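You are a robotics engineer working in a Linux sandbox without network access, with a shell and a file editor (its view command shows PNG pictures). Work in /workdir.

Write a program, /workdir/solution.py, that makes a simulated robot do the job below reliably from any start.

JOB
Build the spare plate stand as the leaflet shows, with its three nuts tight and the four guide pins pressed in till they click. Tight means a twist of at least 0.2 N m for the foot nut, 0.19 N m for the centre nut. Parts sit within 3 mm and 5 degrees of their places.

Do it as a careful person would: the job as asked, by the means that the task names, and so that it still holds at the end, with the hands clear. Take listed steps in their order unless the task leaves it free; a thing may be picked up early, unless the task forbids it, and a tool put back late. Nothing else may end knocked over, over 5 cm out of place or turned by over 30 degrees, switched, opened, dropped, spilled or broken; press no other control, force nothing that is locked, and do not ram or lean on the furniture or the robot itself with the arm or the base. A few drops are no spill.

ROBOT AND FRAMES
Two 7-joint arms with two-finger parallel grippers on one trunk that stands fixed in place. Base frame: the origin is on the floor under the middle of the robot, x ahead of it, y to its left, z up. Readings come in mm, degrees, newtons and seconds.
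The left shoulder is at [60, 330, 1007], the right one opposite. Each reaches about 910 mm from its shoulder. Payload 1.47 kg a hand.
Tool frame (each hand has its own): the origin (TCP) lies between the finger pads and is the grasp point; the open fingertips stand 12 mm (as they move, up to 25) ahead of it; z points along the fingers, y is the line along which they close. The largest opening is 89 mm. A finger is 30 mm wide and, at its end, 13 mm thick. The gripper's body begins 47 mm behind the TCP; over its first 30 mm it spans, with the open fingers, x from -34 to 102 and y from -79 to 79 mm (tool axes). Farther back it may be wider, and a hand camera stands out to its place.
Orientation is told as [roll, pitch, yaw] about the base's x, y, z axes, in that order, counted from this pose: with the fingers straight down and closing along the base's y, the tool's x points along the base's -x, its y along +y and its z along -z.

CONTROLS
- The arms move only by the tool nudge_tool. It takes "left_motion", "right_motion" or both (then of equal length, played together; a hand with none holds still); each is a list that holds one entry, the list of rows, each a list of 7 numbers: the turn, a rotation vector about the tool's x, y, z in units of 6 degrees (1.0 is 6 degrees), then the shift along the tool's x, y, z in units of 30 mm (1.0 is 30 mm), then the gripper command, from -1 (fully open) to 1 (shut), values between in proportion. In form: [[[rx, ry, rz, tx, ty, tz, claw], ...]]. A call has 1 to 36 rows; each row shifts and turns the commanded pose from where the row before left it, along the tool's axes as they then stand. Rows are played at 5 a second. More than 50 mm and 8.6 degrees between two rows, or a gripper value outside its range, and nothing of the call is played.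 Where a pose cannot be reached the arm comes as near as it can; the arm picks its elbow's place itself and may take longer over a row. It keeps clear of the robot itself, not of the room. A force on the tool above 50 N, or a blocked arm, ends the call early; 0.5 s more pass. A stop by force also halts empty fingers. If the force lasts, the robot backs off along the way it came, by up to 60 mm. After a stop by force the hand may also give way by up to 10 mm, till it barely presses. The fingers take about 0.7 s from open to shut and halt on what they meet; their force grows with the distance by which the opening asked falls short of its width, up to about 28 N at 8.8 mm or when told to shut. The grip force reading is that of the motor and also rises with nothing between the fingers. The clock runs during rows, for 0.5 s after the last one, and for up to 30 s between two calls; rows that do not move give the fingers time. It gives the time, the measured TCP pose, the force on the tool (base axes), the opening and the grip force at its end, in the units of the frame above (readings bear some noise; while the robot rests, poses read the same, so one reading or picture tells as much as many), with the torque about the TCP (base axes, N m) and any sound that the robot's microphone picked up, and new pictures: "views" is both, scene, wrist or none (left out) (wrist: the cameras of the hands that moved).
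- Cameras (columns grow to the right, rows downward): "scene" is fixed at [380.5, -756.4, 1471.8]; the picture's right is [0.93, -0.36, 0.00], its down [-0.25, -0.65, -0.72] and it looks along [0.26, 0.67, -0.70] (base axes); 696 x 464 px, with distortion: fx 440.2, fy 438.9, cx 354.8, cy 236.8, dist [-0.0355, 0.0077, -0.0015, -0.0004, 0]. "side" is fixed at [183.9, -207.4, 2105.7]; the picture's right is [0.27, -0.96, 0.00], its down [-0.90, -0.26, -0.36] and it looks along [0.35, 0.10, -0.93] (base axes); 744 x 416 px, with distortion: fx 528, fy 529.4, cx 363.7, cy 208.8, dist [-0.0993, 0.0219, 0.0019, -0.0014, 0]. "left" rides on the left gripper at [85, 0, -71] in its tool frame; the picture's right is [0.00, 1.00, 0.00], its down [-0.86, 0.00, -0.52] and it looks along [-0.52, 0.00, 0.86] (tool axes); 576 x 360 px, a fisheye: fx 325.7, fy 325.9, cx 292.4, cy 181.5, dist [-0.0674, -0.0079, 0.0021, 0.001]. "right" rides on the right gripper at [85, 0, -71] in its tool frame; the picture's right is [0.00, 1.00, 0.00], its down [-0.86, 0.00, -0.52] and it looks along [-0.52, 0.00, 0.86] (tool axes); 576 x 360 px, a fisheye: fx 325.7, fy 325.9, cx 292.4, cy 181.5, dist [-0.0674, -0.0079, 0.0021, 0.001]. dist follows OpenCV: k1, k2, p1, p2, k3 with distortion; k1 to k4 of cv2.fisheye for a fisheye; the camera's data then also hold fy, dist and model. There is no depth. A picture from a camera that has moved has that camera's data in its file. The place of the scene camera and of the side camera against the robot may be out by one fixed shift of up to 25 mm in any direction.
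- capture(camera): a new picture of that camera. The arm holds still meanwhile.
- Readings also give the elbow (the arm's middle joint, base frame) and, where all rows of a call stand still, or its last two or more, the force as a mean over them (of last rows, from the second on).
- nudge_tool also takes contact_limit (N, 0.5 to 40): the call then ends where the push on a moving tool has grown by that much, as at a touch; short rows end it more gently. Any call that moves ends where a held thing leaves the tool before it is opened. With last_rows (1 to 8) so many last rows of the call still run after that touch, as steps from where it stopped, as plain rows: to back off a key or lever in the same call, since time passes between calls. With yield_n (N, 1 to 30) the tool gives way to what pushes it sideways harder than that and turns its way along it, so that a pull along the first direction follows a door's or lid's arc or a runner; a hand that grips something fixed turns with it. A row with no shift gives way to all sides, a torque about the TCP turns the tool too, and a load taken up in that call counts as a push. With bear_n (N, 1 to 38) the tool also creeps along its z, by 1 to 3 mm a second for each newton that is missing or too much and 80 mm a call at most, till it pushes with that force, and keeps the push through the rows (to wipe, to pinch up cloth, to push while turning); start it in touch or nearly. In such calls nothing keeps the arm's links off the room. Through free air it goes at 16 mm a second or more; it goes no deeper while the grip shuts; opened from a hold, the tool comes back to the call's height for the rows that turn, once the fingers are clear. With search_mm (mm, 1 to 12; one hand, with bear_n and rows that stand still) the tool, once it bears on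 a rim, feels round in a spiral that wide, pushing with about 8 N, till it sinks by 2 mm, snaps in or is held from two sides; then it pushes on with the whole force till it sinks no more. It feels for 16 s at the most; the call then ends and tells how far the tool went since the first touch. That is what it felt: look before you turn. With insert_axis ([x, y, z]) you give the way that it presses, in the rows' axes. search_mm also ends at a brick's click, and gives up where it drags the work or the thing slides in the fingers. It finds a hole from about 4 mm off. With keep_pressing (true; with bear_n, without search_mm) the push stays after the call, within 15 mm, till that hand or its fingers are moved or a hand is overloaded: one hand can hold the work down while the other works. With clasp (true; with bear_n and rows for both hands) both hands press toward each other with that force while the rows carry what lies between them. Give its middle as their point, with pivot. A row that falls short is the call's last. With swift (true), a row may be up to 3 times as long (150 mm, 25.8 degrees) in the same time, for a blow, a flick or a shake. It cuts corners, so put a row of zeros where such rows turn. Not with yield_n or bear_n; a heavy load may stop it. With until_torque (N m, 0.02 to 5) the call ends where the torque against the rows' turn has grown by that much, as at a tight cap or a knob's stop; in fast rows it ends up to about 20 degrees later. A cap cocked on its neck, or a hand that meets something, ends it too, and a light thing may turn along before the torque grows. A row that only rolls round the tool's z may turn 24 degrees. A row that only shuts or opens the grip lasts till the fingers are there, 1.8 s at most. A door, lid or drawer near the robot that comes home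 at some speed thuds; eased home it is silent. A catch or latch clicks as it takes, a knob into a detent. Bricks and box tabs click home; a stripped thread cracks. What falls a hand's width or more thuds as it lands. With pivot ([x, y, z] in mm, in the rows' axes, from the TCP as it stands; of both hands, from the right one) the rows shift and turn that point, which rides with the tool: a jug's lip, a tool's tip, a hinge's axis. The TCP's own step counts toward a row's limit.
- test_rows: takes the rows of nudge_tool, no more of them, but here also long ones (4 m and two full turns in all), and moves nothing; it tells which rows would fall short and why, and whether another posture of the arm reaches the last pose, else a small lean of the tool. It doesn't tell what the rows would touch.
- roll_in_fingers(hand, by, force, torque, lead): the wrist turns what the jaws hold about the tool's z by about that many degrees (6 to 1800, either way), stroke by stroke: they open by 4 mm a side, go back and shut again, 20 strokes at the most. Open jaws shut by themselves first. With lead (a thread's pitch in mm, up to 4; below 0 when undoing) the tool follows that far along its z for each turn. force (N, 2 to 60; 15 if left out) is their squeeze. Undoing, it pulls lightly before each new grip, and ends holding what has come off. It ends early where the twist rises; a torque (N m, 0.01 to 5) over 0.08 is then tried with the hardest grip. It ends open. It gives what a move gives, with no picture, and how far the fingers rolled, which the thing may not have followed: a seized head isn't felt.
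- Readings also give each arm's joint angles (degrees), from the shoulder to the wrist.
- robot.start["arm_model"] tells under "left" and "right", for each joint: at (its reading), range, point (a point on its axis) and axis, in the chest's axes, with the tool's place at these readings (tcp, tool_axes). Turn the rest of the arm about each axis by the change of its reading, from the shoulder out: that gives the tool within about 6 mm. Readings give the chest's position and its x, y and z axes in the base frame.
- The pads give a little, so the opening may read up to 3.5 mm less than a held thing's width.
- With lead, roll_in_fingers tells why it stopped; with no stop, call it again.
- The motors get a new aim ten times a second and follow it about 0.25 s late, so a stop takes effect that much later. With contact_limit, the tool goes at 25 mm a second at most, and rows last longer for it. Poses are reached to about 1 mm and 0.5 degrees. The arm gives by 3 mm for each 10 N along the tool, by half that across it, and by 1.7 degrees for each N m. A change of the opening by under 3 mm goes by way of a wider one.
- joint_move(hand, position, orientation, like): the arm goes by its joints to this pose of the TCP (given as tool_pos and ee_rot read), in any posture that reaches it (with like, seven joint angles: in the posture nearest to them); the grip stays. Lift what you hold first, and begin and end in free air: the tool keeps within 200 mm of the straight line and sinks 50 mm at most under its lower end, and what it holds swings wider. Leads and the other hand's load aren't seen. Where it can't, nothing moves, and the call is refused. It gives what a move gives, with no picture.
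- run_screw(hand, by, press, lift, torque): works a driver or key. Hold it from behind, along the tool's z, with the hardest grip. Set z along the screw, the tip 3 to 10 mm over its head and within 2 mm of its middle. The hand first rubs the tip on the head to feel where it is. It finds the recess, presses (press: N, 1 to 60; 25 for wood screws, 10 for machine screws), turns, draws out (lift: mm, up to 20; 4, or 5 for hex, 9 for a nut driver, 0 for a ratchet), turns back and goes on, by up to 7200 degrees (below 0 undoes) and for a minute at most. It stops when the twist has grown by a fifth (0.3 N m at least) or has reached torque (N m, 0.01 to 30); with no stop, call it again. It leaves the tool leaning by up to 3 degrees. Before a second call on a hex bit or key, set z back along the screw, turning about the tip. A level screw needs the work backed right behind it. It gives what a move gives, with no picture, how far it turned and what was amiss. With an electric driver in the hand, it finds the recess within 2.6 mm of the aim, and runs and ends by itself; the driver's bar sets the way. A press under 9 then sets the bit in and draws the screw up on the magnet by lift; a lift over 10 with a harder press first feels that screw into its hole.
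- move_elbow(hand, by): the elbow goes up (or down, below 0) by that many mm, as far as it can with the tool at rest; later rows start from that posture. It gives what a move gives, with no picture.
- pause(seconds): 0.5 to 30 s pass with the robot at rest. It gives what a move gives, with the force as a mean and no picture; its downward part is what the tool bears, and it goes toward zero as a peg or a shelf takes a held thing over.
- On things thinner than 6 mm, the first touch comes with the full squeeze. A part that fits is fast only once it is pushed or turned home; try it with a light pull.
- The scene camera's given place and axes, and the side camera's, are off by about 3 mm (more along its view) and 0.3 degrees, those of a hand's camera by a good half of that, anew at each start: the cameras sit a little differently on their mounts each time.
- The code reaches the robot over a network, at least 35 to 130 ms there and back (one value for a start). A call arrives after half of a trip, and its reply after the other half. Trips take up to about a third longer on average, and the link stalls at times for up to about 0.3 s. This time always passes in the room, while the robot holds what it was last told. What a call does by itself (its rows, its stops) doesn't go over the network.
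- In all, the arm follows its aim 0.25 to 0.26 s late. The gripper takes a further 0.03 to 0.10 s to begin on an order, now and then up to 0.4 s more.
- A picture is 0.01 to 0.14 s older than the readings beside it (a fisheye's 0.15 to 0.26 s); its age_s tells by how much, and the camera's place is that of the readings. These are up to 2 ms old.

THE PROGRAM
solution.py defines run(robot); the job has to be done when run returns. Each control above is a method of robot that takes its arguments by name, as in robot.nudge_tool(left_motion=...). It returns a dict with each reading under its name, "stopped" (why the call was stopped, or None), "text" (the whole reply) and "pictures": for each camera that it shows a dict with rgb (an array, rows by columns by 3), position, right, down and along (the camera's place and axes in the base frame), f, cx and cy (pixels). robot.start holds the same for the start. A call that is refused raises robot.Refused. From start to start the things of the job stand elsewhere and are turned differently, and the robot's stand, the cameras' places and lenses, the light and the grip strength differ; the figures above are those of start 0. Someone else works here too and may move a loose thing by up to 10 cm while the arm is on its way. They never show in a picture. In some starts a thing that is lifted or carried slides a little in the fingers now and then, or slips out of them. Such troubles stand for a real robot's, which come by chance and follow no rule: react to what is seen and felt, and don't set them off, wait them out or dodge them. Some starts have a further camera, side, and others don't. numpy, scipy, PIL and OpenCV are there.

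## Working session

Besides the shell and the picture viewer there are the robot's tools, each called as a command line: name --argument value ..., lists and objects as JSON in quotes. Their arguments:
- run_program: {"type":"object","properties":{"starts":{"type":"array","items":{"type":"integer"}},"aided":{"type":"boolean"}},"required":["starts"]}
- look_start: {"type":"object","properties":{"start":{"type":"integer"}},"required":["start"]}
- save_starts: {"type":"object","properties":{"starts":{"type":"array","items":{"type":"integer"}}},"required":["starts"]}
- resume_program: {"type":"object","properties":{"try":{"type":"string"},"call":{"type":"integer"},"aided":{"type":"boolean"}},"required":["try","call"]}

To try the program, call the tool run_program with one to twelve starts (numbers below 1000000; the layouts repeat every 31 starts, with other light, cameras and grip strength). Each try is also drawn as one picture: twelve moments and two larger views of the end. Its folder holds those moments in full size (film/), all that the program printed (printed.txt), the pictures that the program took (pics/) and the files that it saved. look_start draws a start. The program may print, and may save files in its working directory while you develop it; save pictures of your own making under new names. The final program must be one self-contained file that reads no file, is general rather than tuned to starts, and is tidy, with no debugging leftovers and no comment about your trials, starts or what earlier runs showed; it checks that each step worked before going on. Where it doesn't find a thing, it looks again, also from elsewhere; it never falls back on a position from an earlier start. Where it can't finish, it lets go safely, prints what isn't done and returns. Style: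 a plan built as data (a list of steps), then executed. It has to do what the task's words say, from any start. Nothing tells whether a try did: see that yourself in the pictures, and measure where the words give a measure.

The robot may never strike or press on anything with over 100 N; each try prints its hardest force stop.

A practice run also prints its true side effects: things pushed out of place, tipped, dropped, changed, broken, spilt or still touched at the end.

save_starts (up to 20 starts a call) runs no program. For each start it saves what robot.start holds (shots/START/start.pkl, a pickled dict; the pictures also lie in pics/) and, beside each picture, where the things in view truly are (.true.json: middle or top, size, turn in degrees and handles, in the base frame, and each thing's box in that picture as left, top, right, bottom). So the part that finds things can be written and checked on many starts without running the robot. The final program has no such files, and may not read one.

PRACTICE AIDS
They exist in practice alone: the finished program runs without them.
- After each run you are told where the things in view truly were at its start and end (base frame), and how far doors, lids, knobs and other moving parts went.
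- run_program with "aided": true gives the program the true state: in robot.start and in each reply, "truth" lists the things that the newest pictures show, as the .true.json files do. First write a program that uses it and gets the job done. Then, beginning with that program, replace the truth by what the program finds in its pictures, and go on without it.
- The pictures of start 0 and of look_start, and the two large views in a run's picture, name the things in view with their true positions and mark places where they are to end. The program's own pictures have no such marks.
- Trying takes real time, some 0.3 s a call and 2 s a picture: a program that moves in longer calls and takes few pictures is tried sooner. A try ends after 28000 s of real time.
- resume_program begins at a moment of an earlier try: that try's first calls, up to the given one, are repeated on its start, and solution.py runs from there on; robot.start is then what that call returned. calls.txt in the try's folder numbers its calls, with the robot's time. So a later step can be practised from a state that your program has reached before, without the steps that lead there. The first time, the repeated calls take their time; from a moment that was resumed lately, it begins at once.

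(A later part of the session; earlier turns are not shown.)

```bash
cd /workdir && cat dev/src/c_vision.py dev/src/d_arm.py
```

```text
# ---------------------------------------------------------------- pictures

# Log colour against the table's: red over green, blue over green, brightness.
PALETTE = (("table", 0.0, 0.0, -0.1), ("table", 0.02, 0.0, -0.7), ("metal", 0.23, 0.06, 0.1), ("dark", 0.2, 0.13, -0.65),
           ("blue", -0.2, 0.5, -0.3), ("red", 1.2, -0.1, -0.9), ("orange", 0.62, -0.8, 0.0), ("wood", 0.47, -0.25, 0.0))
UNKNOWN = len(PALETTE)
# How many pixels from its expected place an edge is looked for, round by round.
CLOSE, WIDE = (6, 4, 3, 2, 2), (12, 8, 5, 3, 2, 2)


def has_colour(labels, colours):
    return np.array([entry[0] in colours for entry in PALETTE] + [False])[labels]


class View:
    """One picture of a hand camera, with the solids of the hand that may stand in its way."""

    def __init__(self, picture, fingers, mount, offset=0.0):
        axes = np.array([picture["right"], picture["down"], picture["along"]], float).T
        self.given = frame(np.add(picture["position"], offset))
        self.given[:3, :3] = Rotation.from_matrix(axes).as_matrix()
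        self.focal, self.middle = np.array([picture["f"], picture["fy"]]), np.array([picture["cx"], picture["cy"]])
        self.lens = np.append(np.array(picture["dist"])[::-1], 1)
        self.fingers, self.mount = fingers, mount
        self.image = np.sqrt(np.asarray(picture["rgb"], np.float32) + 4)
        self.size = np.array(self.image.shape[1::-1])
        self.labels = self.classify(picture["rgb"])
        self.labels[~self.holds(np.indices(self.size).T, 0)] = UNKNOWN
        self.labels[self.covered_by(fingers)] = UNKNOWN

    @property
    def pose(self):
        return self.given @ self.mount

    @staticmethod
    def classify(rgb):
        red, green, blue = cv2.split(np.log(cv2.GaussianBlur(np.asarray(rgb, np.float32), (0, 0), 0.7) + 4))
        colour = np.stack([red - green, blue - green, green], -1)
        table = (np.abs(colour[..., 0] + 0.22) < 0.11) & (np.abs(colour[..., 1] + 0.14) < 0.12) & (green > 4)
        colour -= np.median(colour[table], axis=0) if table.sum() > 500 else (-0.2, -0.14, 4.9)
        return np.argmin([norm((colour - entry[1:]) * (1, 1, 0.25), axis=-1) for entry in PALETTE], axis=0).astype(np.uint8)

    def project(self, points):
        pose = self.pose
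        seen = (points - pose[:3, 3]) @ pose[:3, :3]
        radius = np.hypot(seen[..., 0], seen[..., 1]) + 1e-9
        angle = np.minimum(np.arctan2(radius, seen[..., 2]), 1.4)
        return seen[..., :2] * (angle * np.polyval(self.lens, angle ** 2) / radius)[..., None] * self.focal + self.middle

    def holds(self, pixels, border=4):
        return ((pixels > border) & (pixels < self.size - 1 - border)).all(axis=-1) & (norm(pixels - self.middle, axis=-1) < 310)

    def covered_by(self, solids):
        covered = np.zeros_like(self.labels)
        for solid in solids:
            cv2.fillConvexPoly(covered, cv2.convexHull(np.round(self.project(solid.rims(15)[:, 0])).astype(np.int32)), 1)
        return cv2.dilate(covered, np.ones((5, 5), np.uint8)) > 0

    def shows(self, points, solids):
        """For each point, whether it is in the picture and hidden by neither the fingers nor the solids."""
        return self.holds(self.project(points)) & ~(solids + self.fingers).hides(self.pose[:3, 3], points)

    def sample(self, pixels):
        return cv2.remap(self.image, pixels.astype(np.float32), None, cv2.INTER_CUBIC, borderMode=cv2.BORDER_REPLICATE)

    def find_edges(self, pixels, normals, reach):
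        """For each pixel, the offset along its normal to the nearest clear edge, and that edge's contrast."""
        offsets = np.arange(-reach - 1.5, reach + 1.6, 0.5)
        line = pixels[:, None] + offsets[:, None] * normals[:, None]
        sideways = normals[:, None, ::-1] * (1, -1)
        profile = sum(self.sample(line + side * sideways) for side in (-1, 0, 1)) / 3
        slope = norm(profile[:, 4:] - profile[:, :-4], axis=2)
        before, here, after = slope[:, :-2], slope[:, 1:-1], slope[:, 2:]
        peaks = np.where((here >= before) & (here > after), here, 0)
        best = np.argmax(np.minimum(peaks, 2.5) * np.exp(-(offsets[3:-3] / reach) ** 2), axis=1)
        before, here, after, contrast = (a[np.arange(len(best)), best] for a in (before, here, after, peaks))
        return offsets[3:-3][best] + np.clip(0.25 * (after - before) / (2 * here - before - after + 1e-6), -0.5, 0.5), contrast


def outline(kind, pose, view, others):
    """The points of a thing's edges that a view shows, and their directions, in the thing's frame."""
    eye = apply(inv(pose), view.pose[:3, 3])
    places, one, two = kind.edges.transpose(1, 0, 2)
    rows = [(places, np.cross(one, two), one + two)]
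    for solid in kind.solids:
        seen_from, (radius, _, half) = solid.local([eye])[0, 0], solid.halves[0]
        distance = norm(seen_from[:2])
        if solid.rounds[0] and distance > 2 * radius:
            for side in (1, -1):
                facing = solid.poses[0] @ frame(yaw=heading(seen_from) + side * math.degrees(math.acos(radius / distance)))
                line = apply(facing, [(radius, 0, along) for along in np.arange(1 - half, half, 2)])
                rows.append((line, *(np.tile(facing[:3, axis], (len(line), 1)) for axis in (2, 0))))
    places, directions, outward = (np.concatenate(column) for column in zip(*rows))
    keep = view.shows(apply(pose, places + (0.3 + kind.bevel) * outward), kind.solids.at(pose) + others)
    keep &= kind.faint.distance(places) > 0
    return places[keep], directions[keep]


def align(kind, views, others, place, freedom, reaches):
    """Finds the amounts for which the thing's edges, set out by place(amounts), meet those in the views.

    Returns the amounts and the share of the expected edge points that the views confirm.
    """
    freedom = np.array(freedom, float)
    amounts, support = np.zeros(len(freedom)), 0.0
    for reach in reaches:
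        pose, sightings = place(amounts), []
        for view in views:
            points, directions = outline(kind, pose, view, others)
            if len(points):
                pixels = view.project(apply(pose, points))
                normals = (view.project(apply(pose, points + directions)) - pixels)[:, ::-1] * (1, -1)
                normals /= norm(normals, axis=1, keepdims=True) + 1e-9
                offsets, contrast = view.find_edges(pixels, normals, reach)
                sightings.append((view, points, normals, (pixels * normals).sum(axis=1) + offsets, contrast))
        if sum(len(s[1]) for s in sightings) < 12:
            return amounts, 0.0
        contrast = np.concatenate([s[4] for s in sightings])

        def errors(trial):
            pose = place(trial)
            return np.concatenate([(view.project(apply(pose, points)) * normals).sum(axis=1) - edge
                                   for view, points, normals, edge, _ in sightings])

        error = errors(amounts)
        slopes = np.array([(errors(amounts + step) - error) * 100 for step in np.diag(freedom) / 100]).T
        change = np.zeros(len(freedom))
        for _ in range(6):
            weight = np.clip(contrast - 0.2, 0, 1) / (1 + ((error + slopes @ change) / (0.3 * reach)) ** 2)
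            change = -np.linalg.solve(slopes.T @ (weight[:, None] * slopes) + 4 * np.eye(len(freedom)),
                                      slopes.T @ (weight * error) + 4 * amounts / (freedom + 1e-9))
        amounts = amounts + change * freedom
        support = np.mean((np.abs(error + slopes @ change) < 1.2) & (contrast > 0.35))
    return amounts, support


def refine(kind, pose, views, others, freedom, reaches, pivot=None):
    """Fits a thing's pose to the views. Freedom is how far it may shift and turn in the pivot's frame."""
    pivot = frame(pose[:3, 3], heading(pose[:3, 0])) if pivot is None else pivot
    inside = inv(pivot) @ pose

    def place(amounts):
        return pivot @ twist(amounts) @ inside

    amounts, support = align(kind, views, others, place, freedom, reaches)
    return place(amounts), support


def calibrate(pose, views, others):
    """Finds how a camera really sits on its hand from its views of the base. Returns that and the base's pose."""
    def place(amounts):
        for view in views:
            view.mount = twist(amounts[3:])
        return pose @ frame((amounts[0], amounts[1], 0), amounts[2])

    amounts, support = align(BASE, views, others, place, (10, 10, 3, 2, 2, 2, 0.2, 0.2, 0.2), CLOSE)
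    return twist(amounts[3:]), place(amounts), support


class Chart:
    """What the views show over a region of the table, on level planes, with known things left out."""
    CELL = 2.0

    def __init__(self, views, xs, ys):
        self.views, self.labels = views, [view.labels.copy() for view in views]
        xs, ys = (low + self.CELL * np.arange(4 * int((high - low) / self.CELL / 4)) for low, high in (xs, ys))
        self.grid = np.stack(np.meshgrid(xs, ys, [0.0]), -1)[:, :, 0]
        self.pixels = {}

    def leave_out(self, thing):
        for view, labels in zip(self.views, self.labels):
            labels[view.covered_by(thing.solids) & has_colour(labels, ("table", *thing.kind.colours))] = UNKNOWN

    def level(self, height):
        """The label that each view gives to each cell of a plane."""
        if height not in self.pixels:
            sparse = cv2.resize(self.grid, None, fx=0.25, fy=0.25) + (0, 0, TABLE + height)
            self.pixels[height] = [cv2.resize(view.project(sparse).astype(np.float32), None, fx=4, fy=4) for view in self.views]
        return np.array([cv2.remap(labels, pixels, None, cv2.INTER_NEAREST, borderValue=UNKNOWN)
                         for labels, pixels in zip(self.labels, self.pixels[height])])

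    def share(self, height, colours):
        """For each cell, the share of the views with one of the colours there, and whether any view shows it."""
        labels = self.level(height)
        known = (labels != UNKNOWN).sum(axis=0)
        wanted = has_colour(labels, colours).sum(axis=0)
        return (wanted / np.maximum(known, 1)).astype(np.float32), known > 0

    def candidates(self, kind, lift, count=3):
        """How well and at which poses a thing, lifted that far off the table, best matches the colours."""
        half = int(kind.radius / self.CELL) + 7
        cells = np.stack(np.meshgrid(*2 * [np.arange(-half, half + 1) * self.CELL], [0.0]), -1).reshape(-1, 3)
        tops = np.zeros(len(cells))
        for height in np.arange(2, kind.height + 1, 2):
            tops[kind.solids.distance(cells + (0, 0, height - 1)) < 0] = height
        filled = (kind.holes.distance(cells + np.outer(tops - 1, (0, 0, 1))) > 0).reshape(2 * half + 1, -1)
        tops, layers = tops.reshape(filled.shape), []
        for height in np.unique(tops[tops > 0]):
            face, above = np.uint8(tops == height), np.uint8(tops >= height)
            if face.sum() > 0.12 * (tops > 0).sum():
                own, known = self.share(lift + height, kind.colours)
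                table = np.minimum(2 * self.share(lift + height, ("table",))[0], 1)
                ring = cv2.dilate(face, np.ones((9, 9))) > cv2.dilate(above, np.ones((3, 3)))
                layers += [(face * filled, np.where(known, own, 0.45), 1.0), (ring, np.where(known, table, 0.5), 0.7)]
        best, best_yaw = np.zeros(self.grid.shape[:2], np.float32), np.zeros(self.grid.shape[:2])
        for yaw in [0.0] if kind.is_round else np.arange(0, 360 / kind.turns, min(12, 200 / half)):
            turn, score = cv2.getRotationMatrix2D((half, half), -float(yaw), 1), 0
            for mask, values, weight in layers:
                mask = cv2.warpAffine(mask.astype(np.float32), turn, mask.shape)
                score = score + weight * cv2.filter2D(values, -1, mask / mask.sum(), borderType=cv2.BORDER_CONSTANT)
            score = score / sum(layer[2] for layer in layers)
            best_yaw[score > best], best = yaw, np.maximum(best, score)
        for _ in range(count):
            cell = np.unravel_index(best.argmax(), best.shape)
            for flip in (0, 180) if kind.turns == 1 else (0,):
                yield best[cell] - 0.05 * bool(flip), frame(self.grid[cell] + (0, 0, TABLE + lift), best_yaw[cell] + flip)
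            best[norm(self.grid - self.grid[cell], axis=-1) < max(0.6 * half * self.CELL, 14)] = 0


# ---------------------------------------------------------------- the arms

FINGERS_DOWN = np.diag([-1.0, 1.0, -1.0, 1.0])
OPEN, EMPTY = 89.0, 3.0
CAMERA, CAMERA_AXIS = np.array([85.0, 0.0, -71.0]), np.array([-0.515, 0.0, 0.857])
PALM = (block((-32, 32), (-53, 53), (-47, -150)) + block((-9, 9), (-86, 86), (-45, -90)) + block((-58, -32), (-18, 18), (-78, -117))
        + block((70, 110), (-16, 16), (-62, -99)) + block((32, 80), (-10, 10), (-85, -135)) + rod(84, (-150, -290))).grown(3)
UPPER_ARM, FOREARM, ELBOW_BENDS, WRIST_BACK, WRIST_OFFSET, LINK_RADIUS = 297.7, 351.2, (10.16, 12.75), 247.0, 76.0, 55.0
FULL_STRETCH = 640.0
GIVE = np.array([0.2, 0.2, 0.3])


def tool(place, yaw=0.0, pitch=0.0, roll=0.0):
    return frame(place, yaw, pitch, roll) @ FINGERS_DOWN


def tool_angles(pose):
    """Yaw, pitch and roll of a tool pose."""
    return Rotation.from_matrix((pose @ FINGERS_DOWN)[:3, :3]).as_euler("ZYX", degrees=True)


def fingertip(opening):
    """How far the fingertips stand ahead of the TCP."""
    return float(np.interp(opening, (0, 13, 26, 45, 67, 89), (24.3, 25.3, 25.0, 23.5, 19.5, 12.5)))


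def fingers(opening):
    tip, inner = fingertip(opening), opening / 2
    return union(block((-half, half), (side * inner, side * (inner + thick)), zs) for side in (1, -1)
                 for half, thick, zs in ((15, 13, (tip, tip - 34)), (15, 21, (tip - 34, tip - 46)), (13, 32, (tip - 46, -50))))


def camera_pose(target, distance, yaw=180.0, pitch=31.0):
    """The tool pose at which its camera looks at a target from a distance; straight down unless told otherwise."""
    return tool(target, yaw, pitch) @ frame(-CAMERA - distance * CAMERA_AXIS)


def side_of(hand):
    return 1 if hand == "left" else -1


def shoulder(hand):
    return np.array([60.0, 330.0 * side_of(hand), 1007.0])


def outward(hand, place):
    """The tool's yaw at which the last joint is in the middle of its range."""
    return 180 + heading(place - shoulder(hand))


class Posture:
    """How an arm stands, elbow up, for each of a list of tool poses."""

    def __init__(self, hand, poses):
        poses = np.reshape(poses, (-1, 4, 4))
        across, along = poses[:, :3, 0], poses[:, :3, 2]
        hub = poses[:, :3, 3] - WRIST_BACK * along - shoulder(hand)
        forearm = np.column_stack([hub[:, :2], -0.5 * norm(hub[:, :2], axis=1)])

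        def dot(a, b):
            return (a * b).sum(axis=1)

        def square_to_tool(vector):
            return vector - dot(vector, along)[:, None] * along

        def pointing(rise):
            return np.column_stack([np.cos(rise) * np.cos(bearing), np.cos(rise) * np.sin(bearing), np.sin(rise)])

        ahead = square_to_tool(hub * (1, 1, 0))
        ahead /= norm(ahead, axis=1, keepdims=True)
        for _ in range(8):
            offset = square_to_tool(forearm)
            offset += np.maximum(0.3 - dot(offset, ahead), 0)[:, None] * ahead
            offset /= norm(offset, axis=1, keepdims=True)
            wrist = hub - WRIST_OFFSET * offset
            self.stretch = norm(wrist, axis=1)
            span = np.clip(self.stretch, 60, UPPER_ARM + FOREARM - 0.01)
            bearing, rise = np.arctan2(wrist[:, 1], wrist[:, 0]), np.arcsin(wrist[:, 2] / self.stretch)
            upper = np.arccos((UPPER_ARM ** 2 + span ** 2 - FOREARM ** 2) / (2 * UPPER_ARM * span))
            lower = np.arccos((FOREARM ** 2 + span ** 2 - UPPER_ARM ** 2) / (2 * FOREARM * span))
            forearm = pointing(rise - lower - math.radians(ELBOW_BENDS[1]))
        level, hinge, sign = np.cross((0, 0, 1), pointing(0 * rise)), np.cross(offset, along), -side_of(hand)
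        self.joints = np.degrees(np.column_stack([
            sign * bearing, np.pi / 2 - rise - upper, 0 * rise, upper + lower,
            sign * np.arctan2(dot(np.cross(level, hinge), forearm), dot(level, hinge)), np.arctan2(dot(forearm, offset), dot(forearm, along)),
            sign * np.arctan2(dot(np.cross(offset, across), along), dot(offset, across))]))
        self.joints += (0, -ELBOW_BENDS[0], 0, sum(ELBOW_BENDS), 0, 0, 0)
        self.links = shoulder(hand) + wrist[:, None] - np.array([0, 60, 120])[:, None] * forearm[:, None]

    @property
    def strain(self):
        """How near the arm is to its limits: 0 at ease, infinite beyond them."""
        _, _, _, elbow, roll, bend, spin = self.joints.T
        used = np.array([(self.stretch - 600) / (FULL_STRETCH - 600), (elbow - 145) / 20, (np.abs(roll) - 60) / 50,
                         (35 - bend) / 55, (bend - 125) / 25, (np.abs(spin) - 100) / 50]).clip(0)
        return np.where(used.max(axis=0) > 1, np.inf, (used ** 2).sum(axis=0) + np.abs(spin) / 400)


def within_reach(hand, poses):
    """The poses, each drawn toward the shoulder as far as the arm needs."""
    poses = np.array(poses)
    for _ in range(4):
        inward = (shoulder(hand) - poses[:, :3, 3]) * (1, 1, 0)
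        excess = np.maximum(Posture(hand, poses).stretch - FULL_STRETCH + 0.5, 0)
        poses[:, :3, 3] += inward * (1.05 * excess / norm(inward, axis=1))[:, None]
    return list(poses)


def line(hand, start, end, step=40.0, turn=7.5):
    """Poses along the straight way from one pose to another, never winding the wrist through its limit."""
    first, last = tool_angles(start), tool_angles(end)
    for angles, pose in ((first, start), (last, end)):
        middle = outward(hand, pose[:3, 3])
        angles[0] = middle + wrap(angles[0] - middle)
    way = end[:3, 3] - start[:3, 3]
    count = max(1, math.ceil(max(norm(way) / step, norm(last - first) / turn)))
    return [tool(start[:3, 3] + way * t, *(first + (last - first) * t)) for t in np.arange(1, count + 1) / count]


class Arm:
    def __init__(self, robot, hand):
        self.robot, self.hand, self.reply = robot, hand, robot.start
        self.opening, self.mount, self.offset = OPEN, np.eye(4), np.zeros(3)
        self.clicks = 0

    def call(self, control, **arguments):
        try:
            self.reply = getattr(self.robot, control)(**arguments)
        except self.robot.Refused as refusal:
            raise Trouble(f"a move of the {self.hand} arm was refused: {refusal}") from None
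        self.clicks += any(sound in self.reply["text"].partition("heard:")[2] for sound in ("snap", "click"))

    def read(self, name):
        return np.array(self.reply[f"{self.hand}_{name}"], float)

    @property
    def pose(self):
        return tool(self.read("tool_pos") + self.offset, *self.read("ee_rot")[::-1])

    @property
    def width(self):
        return float(self.read("gripper_width"))

    @property
    def force(self):
        return self.read("ft_force")

    @property
    def swivel(self):
        """How far the upper arm has turned about itself, away from the posture with the elbow on top."""
        return abs(self.read("joint angles")[2])

    def torque_about(self, point):
        """The torque on the tool about the vertical through a point, in N m."""
        return self.read("torque")[2] + np.cross(self.pose[:3, 3] - point, self.force)[2] / 1000

    def play(self, poses, openings=None, start=None, **options):
        """Moves through the poses, from the measured one unless told another start. Returns why it was stopped, if it was."""
        openings = openings or [self.opening] * len(poses)
        rows, last = [], self.pose if start is None else start
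        lead = line(self.hand, last, poses[0], 45, 8.2)[:-1]
        for pose, opening in zip(lead + list(poses), openings[:1] * len(lead) + openings):
            change, last = inv(last) @ pose, pose
            turn = Rotation.from_matrix(change[:3, :3]).as_rotvec(degrees=True)
            rows.append(np.round([*turn / 6, *change[:3, 3] / 30, np.clip(1 - 2 * opening / OPEN, -1, 1)], 6).tolist())
        for first in range(0, len(rows), 36):
            self.call("nudge_tool", **{f"{self.hand}_motion": [rows[first:first + 36]]}, **options)
            if self.reply["stopped"]:
                break
        self.opening = openings[-1]
        if "left the tool" in (self.reply["stopped"] or ""):
            raise Trouble(f"the part slipped out of the {self.hand} hand")
        if "out of reach" in self.reply["text"] and not self.reply["stopped"] and norm((last - self.pose)[:3, 3]) > 15:
            raise Trouble(f"the {self.hand} arm falls short of where it should go")
        return self.reply["stopped"]

    def follow(self, poses, openings=None, start=None):
        stopped = self.play(poses, openings, start)
        if stopped:
            raise Trouble(f"the {self.hand} arm was {stopped}")

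    def go(self, pose, step=20.0):
        self.follow(line(self.hand, self.pose, pose, step))

    def feel(self, pose, limit, step=15.0):
        """Goes straight toward a pose until the tool meets that much resistance. Returns whether it did."""
        return bool(self.play(line(self.hand, self.pose, pose, step), contact_limit=limit))

    def bear(self, force):
        """Pushes straight down with that force for a moment, giving way sideways."""
        self.play([self.pose] * 8, bear_n=force, yield_n=1, insert_axis=(-self.pose[2, :3]).round(4).tolist())

    def ease(self):
        """Gives way to what pushes on the tool, so that nothing is left under strain."""
        if norm(self.force) > 2.5:
            self.play([shifted(self.pose, self.force * GIVE)])

    def settle(self, pose, tolerance, point=(0, 0, 0)):
        """Goes to a pose nearby, and again while a point that rides with the tool reads too far off."""
        for _ in range(3):
            if norm((apply(pose, point) - apply(self.pose, point)) * (1, 1, 0.6)) > tolerance or turn_between(pose, self.pose) > 1:
                self.go(pose)

    def grip(self, opening):
        self.play([self.pose], [opening])

    def wait(self, seconds=0.5):
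        self.call("pause", seconds=seconds)

    def raise_elbow(self):
        if 30 < self.swivel < 90:
            self.call("move_elbow", hand=self.hand, by=150)

    def swing(self, pose):
        """Goes to a pose through free air by the joints, ending with the elbow up."""
        self.call("joint_move", hand=self.hand, position=pose[:3, 3].tolist(), orientation=tool_angles(pose)[::-1].tolist(),
                  like=Posture(self.hand, pose).joints[0].tolist())

    def look(self):
        self.wait()
        picture = self.robot.capture(camera=self.hand)["pictures"][self.hand]
        return View(picture, fingers(self.width).grown(1.5).at(self.pose), self.mount, self.offset)
```

```bash
cd /workdir && cat dev/src/e_bench.py dev/src/f_planner.py
```

```text
# ---------------------------------------------------------------- what is where

class Bench:
    """The model of the table and of all things on it."""

    def __init__(self):
        self.things, self.last_seen = [], {}
        self.room = block((200, 1500), (-1500, 1500), (TABLE - 100, TABLE))
        self.xs, self.ys = (200.0, 1150.0), (-850.0, 850.0)

    def all(self, kind, loose=None):
        return [thing for thing in self.things if thing.kind.upright is kind and loose in (None, thing.loose)]

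    @property
    def pieces(self):
        """The base and what has been built on it."""
        return [thing for thing in self.things if thing.kind in (BASE, *PARTS) and not thing.loose]

    def missing(self, kinds):
        return [kind for kind in kinds if len(self.all(kind)) < kind.count]

    def forget(self, thing):
        self.things.remove(thing)
        self.last_seen[thing.kind.upright] = np.append(thing.place[:2], TABLE)

    def solids(self, *but):
        return union(thing.solids for thing in self.things if thing not in but)

    def obstacles(self, *but):
        """The room and all things but those named, the loose ones with a margin round them."""
        return self.room + union(thing.solids.grown(2.0 * (thing.loose and thing.kind is not REST))
                                 for thing in self.things if thing not in but)

    def top_near(self, place):
        """The height of the highest thing within 50 mm of the vertical through a place."""
        points = union(thing.solids for thing in self.things if norm((thing.place - place)[:2]) < thing.kind.radius + 50).skin(8)
        return points[norm(points[:, :2] - place[:2], axis=1) < 50, 2].max(initial=TABLE)

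    def measure_room(self, views):
        """Finds the table's edges, the wall behind it and the leaflet's sloping board."""
        chart = Chart(views, self.xs, self.ys)
        table = cv2.morphologyEx(np.uint8(chart.share(0, ("table",))[0] > 0.3), cv2.MORPH_OPEN, np.ones((3, 3)))
        _, regions, stats, _ = cv2.connectedComponentsWithStats(table)
        cells = chart.grid[regions == 1 + stats[1:, cv2.CC_STAT_AREA].argmax()]
        self.xs, self.ys = (tuple(np.percentile(cells[:, axis], (0.2, 99.8))) for axis in (0, 1))
        self.room += block((self.xs[1], self.xs[1] + 200), (-1500, 1500), (0, 2000))
        self.discover(views, [LEAFLET], threshold=1.1)
        for leaflet in self.all(LEAFLET):
            facing = leaflet.pose @ frame(yaw=0 if leaflet.pose[0, 1] > 0 else 180)
            self.things.append(Thing(LEAFLET_BOARD, facing, loose=False))

    def discover(self, views, kinds, around=None, threshold=1.42, enough=1.7):
        """Looks in the views for the missing things of these kinds, all over the table or near a point. Returns those found."""
        xs, ys = (self.xs[0] - 30, self.xs[1] + 30), (self.ys[0] - 30, self.ys[1] + 30)
        if around is not None:
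            xs, ys = ((min(max(low, at - 240), high - 240), max(min(high, at + 240), low + 240)) for (low, high), at in zip((xs, ys), around))
        chart, known = Chart(views, xs, ys), len(self.things)
        for thing in self.things:
            chart.leave_out(thing)
        for kind in kinds:
            while self.missing([kind]) and (thing := self.best_match(chart, kind, threshold, enough)):
                self.things.append(thing)
                chart.leave_out(thing)
        return self.things[known:]

    def ways_to_lie(self, part, views):
        """The kinds and heights as which a part may turn up, each with the doubt that is due to it. One view can tell only the usual."""
        usual = 8 if part is CARRIER else 0
        yield part, usual, 0
        if part in PARTS and len(views) > 1:
            for lift in (0, 8, 18, 175) if self.all(SLIDE, loose=False) else (0, 8, 18):
                for kind in (part, *FALLEN):
                    if kind.upright is part and (kind, lift) != (part, usual):
                        yield kind, lift, 0.1 if lift else 0.02

    def best_match(self, chart, part, threshold, enough):
        """The thing of this kind that best explains colours and edges, or None if no score passes the threshold."""
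        best = None
        for kind, lift, doubt in self.ways_to_lie(part, chart.views):
            for match, pose in chart.candidates(kind, lift):
                for shift in (0, 7, -7) if kind.turns == 1 and match > 0.8 else (0,):
                    if match > 0.6 and match + 1 - doubt > threshold and not (best and threshold > enough):
                        thing = Thing(kind, pose @ frame((shift, 0, 0)), loose=part not in (BASE, LEAFLET))
                        thing.pose, support = self.fit(thing, chart.views, 8)
                        if match + support - doubt > threshold and self.could_lie(thing):
                            best, threshold = thing, match + support - doubt
            if best and threshold > enough - doubt:
                break
        return best

    def could_lie(self, thing):
        """Whether a thing could lie like this, neither inside anything nor in mid-air."""
        solids, skin = self.solids(), apply(thing.pose, thing.kind.skin)
        is_borne = not thing.is_propped or thing.kind is CARRIER or solids.distance(skin).min() < 5
        return is_borne and skin[:, 2].min() > TABLE - 4 and np.mean(solids.distance(apply(thing.pose, thing.kind.core)) < 0) < 0.15

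    def move_stand(self, thing, pose):
        """Takes a new sighting of one piece of the stand for a move of all of it."""
        change = frame(pose[:3, 3] * (1, 1, 0), heading(pose[:3, 0])) @ inv(frame(thing.place * (1, 1, 0), heading(thing.pose[:3, 0])))
        for piece in self.pieces:
            piece.pose = change @ piece.pose
        thing.pose = pose

    def track_stand(self, views):
        """Follows the stand, as a whole, if it has been pushed a little. Returns whether the views show it."""
        pieces, pose = self.pieces, self.all(BASE)[0].pose
        stand = Thing(Kind("stand", (), *(union(getattr(piece.kind, part).at(inv(pose) @ piece.pose) for piece in pieces)
                                          for part in ("solids", "holes", "faint")), bevel=BASE.bevel), pose)
        others = self.solids(*pieces)
        found, support = refine(stand.kind, pose, views, others, (2, 2, 0.2, 0.05, 0.05, 1), CLOSE)
        for shift in itertools.product((0, 8, -8), (0, 8, -8), (0,)) if support < 0.8 else ():
            trial = refine(stand.kind, pose @ frame(shift), views, others, (6, 6, 0.2, 0.05, 0.05, 4), WIDE)
            if trial[1] > support + 0.05:
                found, support = trial
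        DEV["stand"] = support, six(inv(pose) @ found)
        if support > 0.5:
            self.move_stand(stand, found)
        return support > 0.5

    def find_stand(self, views):
        """Finds the stand again by its base after it has been moved. Returns whether it could."""
        base, blank = self.all(BASE)[0], Bench()
        for found in blank.discover(views, [BASE], base.place, threshold=1.1):
            self.move_stand(base, min(found.pose, found.pose @ frame(yaw=180), key=lambda pose: turn_between(pose, base.pose)))
        return self.track_stand(views)

    def fit(self, thing, views, slack):
        """The pose of a thing on the table that best meets the views, and how well they confirm it."""
        lean = slack / 2 * thing.is_propped
        freedom = (slack, slack, lean, lean, lean, 0 if thing.kind.is_round else slack)
        distance = min(norm(view.pose[:3, 3] - thing.place) for view in views)
        first = np.clip(slack * 325 / distance, 6, 14)
        return refine(thing.kind, thing.pose, views, self.solids(thing), freedom, (first, first * 0.6, 3, 2, 2))

    def share(self, thing, view, colours):
        """The share of a thing's upper faces at which a view shows one of the colours; nan if it shows too little of them."""
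        points = apply(thing.pose, thing.kind.skin)
        solids = thing.solids
        points = points[(solids.distance(points + (0, 0, 1)) > 0.7) & (solids.distance(points - (0, 0, 1)) <= 0.01)]
        seen = view.shows(points + (0, 0, 0.5), self.solids(thing) + solids)
        if seen.sum() < max(4, 0.3 * len(points)):
            return np.nan
        columns, rows = np.round(view.project(points[seen])).astype(int).T
        return has_colour(view.labels[rows, columns], colours).mean()

    def shows_holes(self, rail, view):
        """Whether a rail that was taken for upright shows the holes of its underside on top."""
        for end in (1, -1):
            points = apply(rail.pose, [(end * x, y, RAIL.height + 0.5) for x, y in ((54, 0), (46, 0), (48, 5), (48, -5))])
            if view.shows(points, self.solids()).all():
                hole, *around = view.sample(view.project(points)[None])[0].sum(axis=1)
                if hole < 0.8 * min(around):
                    return True
        return False

    def review(self, view):
        """Forgets the loose things that the view shows to have left their places, and looks for them nearby."""
        gone = [thing for thing in self.things
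                if thing.loose and norm(thing.place - view.pose[:3, 3]) < 520 and self.share(thing, view, ("table",)) > 0.55]
        for thing in gone:
            self.forget(thing)
        for thing in gone:
            self.discover([view], [thing.kind.upright], thing.place, threshold=1.7)
        return gone


# ---------------------------------------------------------------- planning

HOVER = 60.0
SWING = rod(220, (0, 50), pair(178))
LEANS = (0, *(sign * lean for lean in (10, 18, 25, 32, 39, 46, 55, 65) for sign in (1, -1)))


@dataclass(eq=False)
class Grip:
    """A way to hold a part: the tool's pose in the part's frame, and the fingers' gap while holding and when open."""
    pose: np.ndarray
    width: float
    opening: float
    cost: float


def grips(width, floors, offsets=(0,), yaw=0, slack=(12, 6), cost=0.0):
    """Grips across one pair of faces, leaning about the line of closing, with the fingers' lowest corner at a floor."""
    found = []
    for (rank, floor), offset, pitch, gap in itertools.product(enumerate(floors), offsets, LEANS, slack):
        lean, side = abs(pitch), 1 if pitch < 0 else -1
        pose = tool((0, 0, 0), 0, pitch)
        corner = np.array([offset - side * 15 * (1 - lean / 45), 0, floor])
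        pose[:3, 3] = corner - pose[:3, :3] @ (15 * side, 0, fingertip(width))
        found.append(Grip(frame(yaw=yaw) @ pose, width, min(width + gap, OPEN),
                          cost + (lean / (25 if pitch > 0 else 19)) ** 2 + abs(offset) / 40 + 0.6 * rank + 0.5 * (gap < 10)))
    return found


def both_ways(width, floors, offsets, yaw=0, **options):
    """Grips with the camera on either side."""
    return grips(width, floors, offsets, yaw, **options) + grips(width, floors, np.negative(offsets), yaw + 180, **options)


ALONG_RAIL = (0, -30, 30, -42, 42)
GRIPS = {
    COLUMN: grips(42, (85, 100)) + grips(80, (104,), yaw=90, slack=(9,), cost=3),
    SLIDE: grips(43, (57,), (0, -15, 15)) + grips(81, (57,), yaw=90, slack=(8,), cost=4),
    CARRIER: grips(48, (2.0, 4.0), (0, -20, 20)),
    RAIL: grips(18, (2.5, 6), ALONG_RAIL),
    FOOT_NUT: grips(28, (2.5,)) + grips(28, (2.5, 6), (-7, 7), cost=3),
    CENTRE_NUT: grips(26, (3.0,)) + grips(26, (3.0, 5), (-7, 7), cost=3),
    PIN: grips(14, (13, 19), (0, -8, 8)),
    FLAT_COLUMN: both_ways(80, (8, 16), (5, 25), slack=(9,)),
    FLAT_SLIDE: both_ways(80, (8, 16), (16,), slack=(9,)),
    SLIDE_ON_EDGE: both_ways(43, (30, 45), (16,)),
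    FOOT_NUT_ON_EDGE: grips(28, (2.5,), (0, -11, 11)) + grips(16, (6, 16), (0, -10, 10), yaw=90, cost=1),
    CENTRE_NUT_ON_EDGE: grips(26, (2.5,), (0, -11, 11)) + grips(12.5, (6, 16), (0, -10, 10), yaw=90, cost=1),
    LYING_PIN: both_ways(14, (2.0,), (0, 5)) + both_ways(39, (2.0,), (0, -11, 11), yaw=90, cost=3),
    RAIL_ON_END: both_ways(18, (65, 85), (15.5,)) + both_ways(18, (95,), (0,)),
    RAIL_ON_SIDE: grips(16, (2.5, 6), ALONG_RAIL),
    RAIL_UPSIDE_DOWN: grips(18, (2.5, 6), ALONG_RAIL),
}


def skew_grips(width, floors, offsets, skews):
    """Grips set askew, whose closing turns a part that lies crosswise at the end of the arm's reach."""
    found = []
    for skew, side, offset in itertools.product(skews, (1, -1), offsets):
        span = (width + 30 * math.sin(math.radians(skew))) / math.cos(math.radians(skew))
        found += [replace(grip, pose=frame((offset, 0, 0)) @ grip.pose, cost=grip.cost + abs(offset) / 20)
                  for grip in grips(span, floors, yaw=side * skew, slack=(24, 10))]
    return found


SKEW_GRIPS = {SLIDE: skew_grips(43, (48, 57), (0,), (22, 32)),
              **dict.fromkeys(FLAT_RAILS, skew_grips(18, (3,), (0, -30, 30), (30, 45)))}


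@dataclass(eq=False)
class Move:
    """One carrying of a part: which hand, how it holds the part, and the part's pose at the end."""
    thing: Thing
    hand: str
    grip: Grip
    held: np.ndarray
    goal: np.ndarray
    cost: float
    purpose: str = "fit"


def symmetries(kind):
    return np.array([frame(yaw=yaw) for yaw in range(0, 360, 360 // kind.turns)])


def room_around(hand, poses, riding, solids, rise=0.0):
    """For each tool pose and each solid, the room left by the palm, the forearm and what else rides with the tool."""
    links = Posture(hand, poses).links
    forearm = solids.distances(links.reshape(-1, 3)).T.reshape(*links.shape[:2], -1).min(axis=1) - LINK_RADIUS
    return np.minimum((PALM + riding).gaps(poses, solids, rise), forearm)


def crowding(hand, poses, grip, solids, rise, own=Solids()):
    """How tight it is to come down to each pose, close, open and rise again: 0 with room to spare, infinite if impossible."""
    room = np.concatenate([room_around(hand, poses, fingers(grip.opening) + fingers(grip.width + 1), solids, rise),
                           room_around(hand, poses, fingers(grip.opening), own.grown(-0.5), rise)], axis=1)
    return np.where(room.min(axis=1) < 0.6, np.inf, 3 * ((1 - room / 5).clip(0) ** 2).sum(axis=1))


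class Options:
    """The costs of holding a part with one hand at each of a set of poses, worked out only as far as needed."""

    def __init__(self, hand, choices, poses, solids, rise, own=Solids()):
        self.hand, self.choices, self.poses, self.rise, self.own = hand, choices, poses, rise, own
        self.solids = solids.near(poses[0, :3, 3], 480)
        self.tools = poses[None] @ np.array([grip.pose for grip in choices])[:, None]
        self.strain = np.maximum(*(Posture(hand, raised(self.tools, by)).strain for by in (0, rise))).reshape(len(choices), -1)

    def best(self, index, limit):
        """The cheapest pose for a grip and its cost, which is infinite if there is none under the limit."""
        costs = np.where(self.strain[index] < limit, self.strain[index], np.inf)
        possible = np.isfinite(costs)
        if possible.any():
            costs[possible] += crowding(self.hand, self.tools[index, possible], self.choices[index], self.solids, self.rise, self.own)
        return self.poses[costs.argmin()], costs.min()


def plan_carry(bench, thing, goals, rise, limit=30.0):
    """The best way to carry a thing to one of the goals in one go, or None."""
    choices, turns, others, best = GRIPS[thing.kind], symmetries(thing.kind), bench.obstacles(thing), None
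    for hand in HANDS:
        picks = Options(hand, choices, thing.pose @ turns, others, HOVER, thing.solids)
        puts = Options(hand, choices, np.concatenate([goal @ turns for goal in goals]), others, rise)
        bounds = np.array([grip.cost for grip in choices]) + picks.strain.min(axis=1) + puts.strain.min(axis=1)
        for index in np.argsort(bounds):
            grip = choices[index]
            if bounds[index] + 2 >= limit:
                break
            end, put_cost = puts.best(index, limit - grip.cost - picks.strain[index].min())
            start, pick_cost = picks.best(index, limit - grip.cost - put_cost)
            if grip.cost + pick_cost + put_cost < limit:
                limit, turn = grip.cost + pick_cost + put_cost, inv(thing.pose) @ start
                best = Move(thing, hand, grip, turn @ grip.pose, end @ inv(turn), limit)
    return best


def free_poses(bench, thing, kind, count=14):
    """Groups of poses on bare table for the thing as that kind, those with most room and nearest to both arms first."""
    others = bench.solids(thing)
    if kind.height > 50:
        others += SWING.at(bench.all(BASE)[0].pose)
    edge = 30 + kind.radius / 2
    xs, ys = (np.arange(low + edge, high - edge, 20) for low, high in (bench.xs, bench.ys))
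    spots = np.stack(np.meshgrid(xs, ys, [TABLE]), -1).reshape(-1, 3)
    room = others.distance(spots + (0, 0, 6)) - kind.radius
    costs = np.max([norm(spots - shoulder(hand), axis=1) for hand in HANDS], axis=0) - 4 * room.clip(max=40)
    for _ in range(count):
        spot = spots[costs.argmin()]
        costs[norm(spots - spot, axis=1) < 50] = np.inf
        poses = np.array([frame(spot, yaw) for yaw in range(0, 360 // kind.turns, 30)])
        poses = poses[kind.solids.gaps(poses, others).min(axis=1) > 12]
        if len(poses):
            yield list(poses)


def can_lift(bench, thing):
    return plan_carry(bench, thing, [thing.pose], HOVER, 50)


def plan_staging(bench, thing, works, limit=30.0):
    """The best way to set a thing down elsewhere on the table so that works() then holds, or None."""
    start, best = thing.pose, None
    for poses in free_poses(bench, thing, thing.kind) if can_lift(bench, thing) else ():
        while poses and (move := plan_carry(bench, thing, poses, HOVER, best.cost - 2 if best else limit)):
            thing.pose = move.goal
            best = replace(move, purpose="stage") if works() else best
            thing.pose = start
            poses = [pose for pose in poses if min(turn_between(pose @ turn, move.goal) for turn in symmetries(thing.kind)) > 1]
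    return best


def tipping(kind):
    """The frame of the kind that a fallen part becomes, in its present frame."""
    return kind.posture @ inv(kind.becomes.posture)


def plan_tipping(bench, thing, spots, limit):
    """The best way to give a fallen part a quarter turn and set it down, or None. A nut may be let go just above the table."""
    kind, best = thing.kind.becomes, None
    fall = 6 if kind in (FOOT_NUT, CENTRE_NUT) else 0
    for poses in free_poses(bench, thing, kind, spots):
        goals = [raised(pose @ turn, fall) @ inv(tipping(thing.kind)) for pose in poses for turn in symmetries(kind)]
        best = plan_carry(bench, thing, goals, HOVER, best.cost - 2 if best else limit) or best
    return best and replace(best, purpose="tip")


def plan_clearing(bench, places, works, *but):
    """A way to move aside one loose part near one of the places so that works() then holds, or None."""
    def distance(thing):
        return thing.solids.distance(places).min()

    for thing in sorted(bench.things, key=distance):
        if thing.loose and thing.kind in GRIPS and thing not in but and distance(thing) < 250:
            bench.things.remove(thing)
            helps = works()
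            bench.things.append(thing)
            move = helps and plan_staging(bench, thing, works)
            if move:
                return move
    return None


def plan_twist(bench, thing):
    """A skew grip that turns a thing where it lies, or None."""
    choices, best = SKEW_GRIPS.get(thing.kind), None
    swept = rod(2 * thing.kind.radius, (1, 10)).gaps(thing.pose[None], bench.solids(thing))
    for hand in HANDS if choices and swept.min() > 0 else ():
        picks = Options(hand, choices, thing.pose @ symmetries(thing.kind), bench.obstacles(thing), HOVER, thing.solids)
        for index, grip in enumerate(choices):
            start, cost = picks.best(index, 10)
            if cost + grip.cost < (best.cost if best else np.inf):
                best = Move(thing, hand, grip, inv(thing.pose) @ start @ grip.pose, thing.pose, cost + grip.cost, "twist")
    return best


def plan_righting(bench, thing):
    """The next move toward standing a fallen part up, or None."""
    return (plan_tipping(bench, thing, 14, 16) or plan_staging(bench, thing, lambda: plan_tipping(bench, thing, 2, 14))
            or plan_tipping(bench, thing, 14, 40) or plan_clearing(bench, [thing.place], lambda: can_lift(bench, thing), thing))


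def plan_move(bench, things, goal, rise):
    """The next move that brings one of the things to the goal or nearer to it, or None."""
    moves = itertools.chain([plan_fitting(bench, [thing for thing in things if not thing.kind.becomes], goal, rise)],
                            (plan_righting(bench, thing) for thing in things if thing.kind.becomes),
                            (plan_twist(bench, thing) for thing in things))
    return next(filter(None, moves), None)


def plan_fitting(bench, things, goal, rise):
    """The best way to carry one of the things to the goal, or a move that makes this easier, or None."""
    best = None
    for thing in sorted(things, key=lambda thing: norm(thing.place - goal[:3, 3])):
        best = plan_carry(bench, thing, [goal], rise, best.cost - 1 if best else 30) or best
    if best and best.cost < 9:
        return best
    for thing in things:
        limit = best.cost - 3 if best else 30

        def works():
            return plan_carry(bench, thing, [goal], rise, limit)

        move = plan_staging(bench, thing, works, limit) or plan_clearing(bench, [thing.place, goal[:3, 3]], works, thing)
        if move:
            return move
    return best


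@dataclass(eq=False)
class Strokes:
    """How a nut is turned: the hand, the grip, the yaws between which it swings and the yaw at which it comes and goes."""
    hand: str
    grip: Grip
    first: float
    last: float
    entry: float


def plan_strokes(bench, kind, seated, *but):
    """The best strokes with which to turn a nut down to its seat, or None."""
    best, best_score = None, -np.inf
    solids = bench.obstacles(*but).near(seated[:3, 3], 400)
    for hand, grip in itertools.product(HANDS, GRIPS[kind]):
        if grip.cost >= 3 or grip.opening < grip.width + 10:
            continue
        yaws = outward(hand, seated[:3, 3]) + np.arange(140, -141, -10)
        poses = np.array([frame(seated[:3, 3], yaw) @ grip.pose for yaw in yaws])
        costs, entries = (Posture(hand, raised(poses, rise)).strain + crowding(hand, poses, grip, solids, rise) for rise in (10, HOVER))
        for first, steps in itertools.product(range(len(yaws)), range(4, 13)):
            run = slice(first, first + steps + 1)
            score = 4 * math.log(steps) - costs[run].max() - entries[run].min() / 2 - grip.cost / 2
            if first + steps < len(yaws) and score > best_score:
                best, best_score = Strokes(hand, grip, *yaws[run][[0, -1, entries[run].argmin()]]), score
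    return best


def legs(pose, top):
    """Ways from a pose up to a height: straight, slanting along the tool, or with a step aside first."""
    rise = top - pose[2, 3]
    yield [pose, raised(pose, rise)]
    yield [pose, shifted(pose, (*(-min(rise, 120) * pose[:2, 2]), rise))]
    for distance, angle in itertools.product((40, 90), range(0, 360, 45)):
        aside = shifted(pose, distance * frame(yaw=angle)[:3, 0])
        yield [pose, aside, raised(aside, rise)]


def route(hand, start, end, riding, solids):
    """A path up, across and down that keeps the hand and what it holds well clear of everything. Low and plain ones come first."""
    ends = np.array([start, end])
    end_room = room_around(hand, ends, riding, solids)
    if end_room[1].min() < -2:
        raise Trouble("there is no room for the hand")

    def best_of(ways, enough):
        best = -np.inf, None, None
        for stops in ways:
            path = [pose for a, b in zip(stops, stops[1:]) if not np.allclose(a, b) for pose in line(hand, a, b, 36)]
            path = np.array(within_reach(hand, path or stops[-1:]))
            room, away = room_around(hand, path, riding, solids), norm(path[:, :3, 3] - ends[:, None, :3, 3], axis=2)
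            needed, wanted = (np.minimum(cap, (end_room[:, None].clip(max=near) - 1 + gain * away[..., None]).min(axis=0))
                              for cap, near, gain in ((6, 3, 0.02), (28, 8, 0.25)))
            score = (room - wanted).min() + 50 * min((room - needed).min(), 0)
            if score > best[0] + 2:
                best = score, stops, list(path)
            if best[0] >= enough:
                break
        return best

    def crossings(enough):
        low = max(start[2, 3], end[2, 3])
        for pull, top in itertools.product((0, 120), np.arange(low, max(low, 1120) + 1, 30)):
            up, down = (best_of(legs(pose, top), enough)[1] for pose in (start, end))
            yield up + [shifted(leg[-1], (-pull, 0, 0)) for leg in (up, down)] + down[::-1]

    score, _, path = best_of(crossings(-12), -2)
    if score < -150:
        raise Trouble("there is no clear path")
    return path
```

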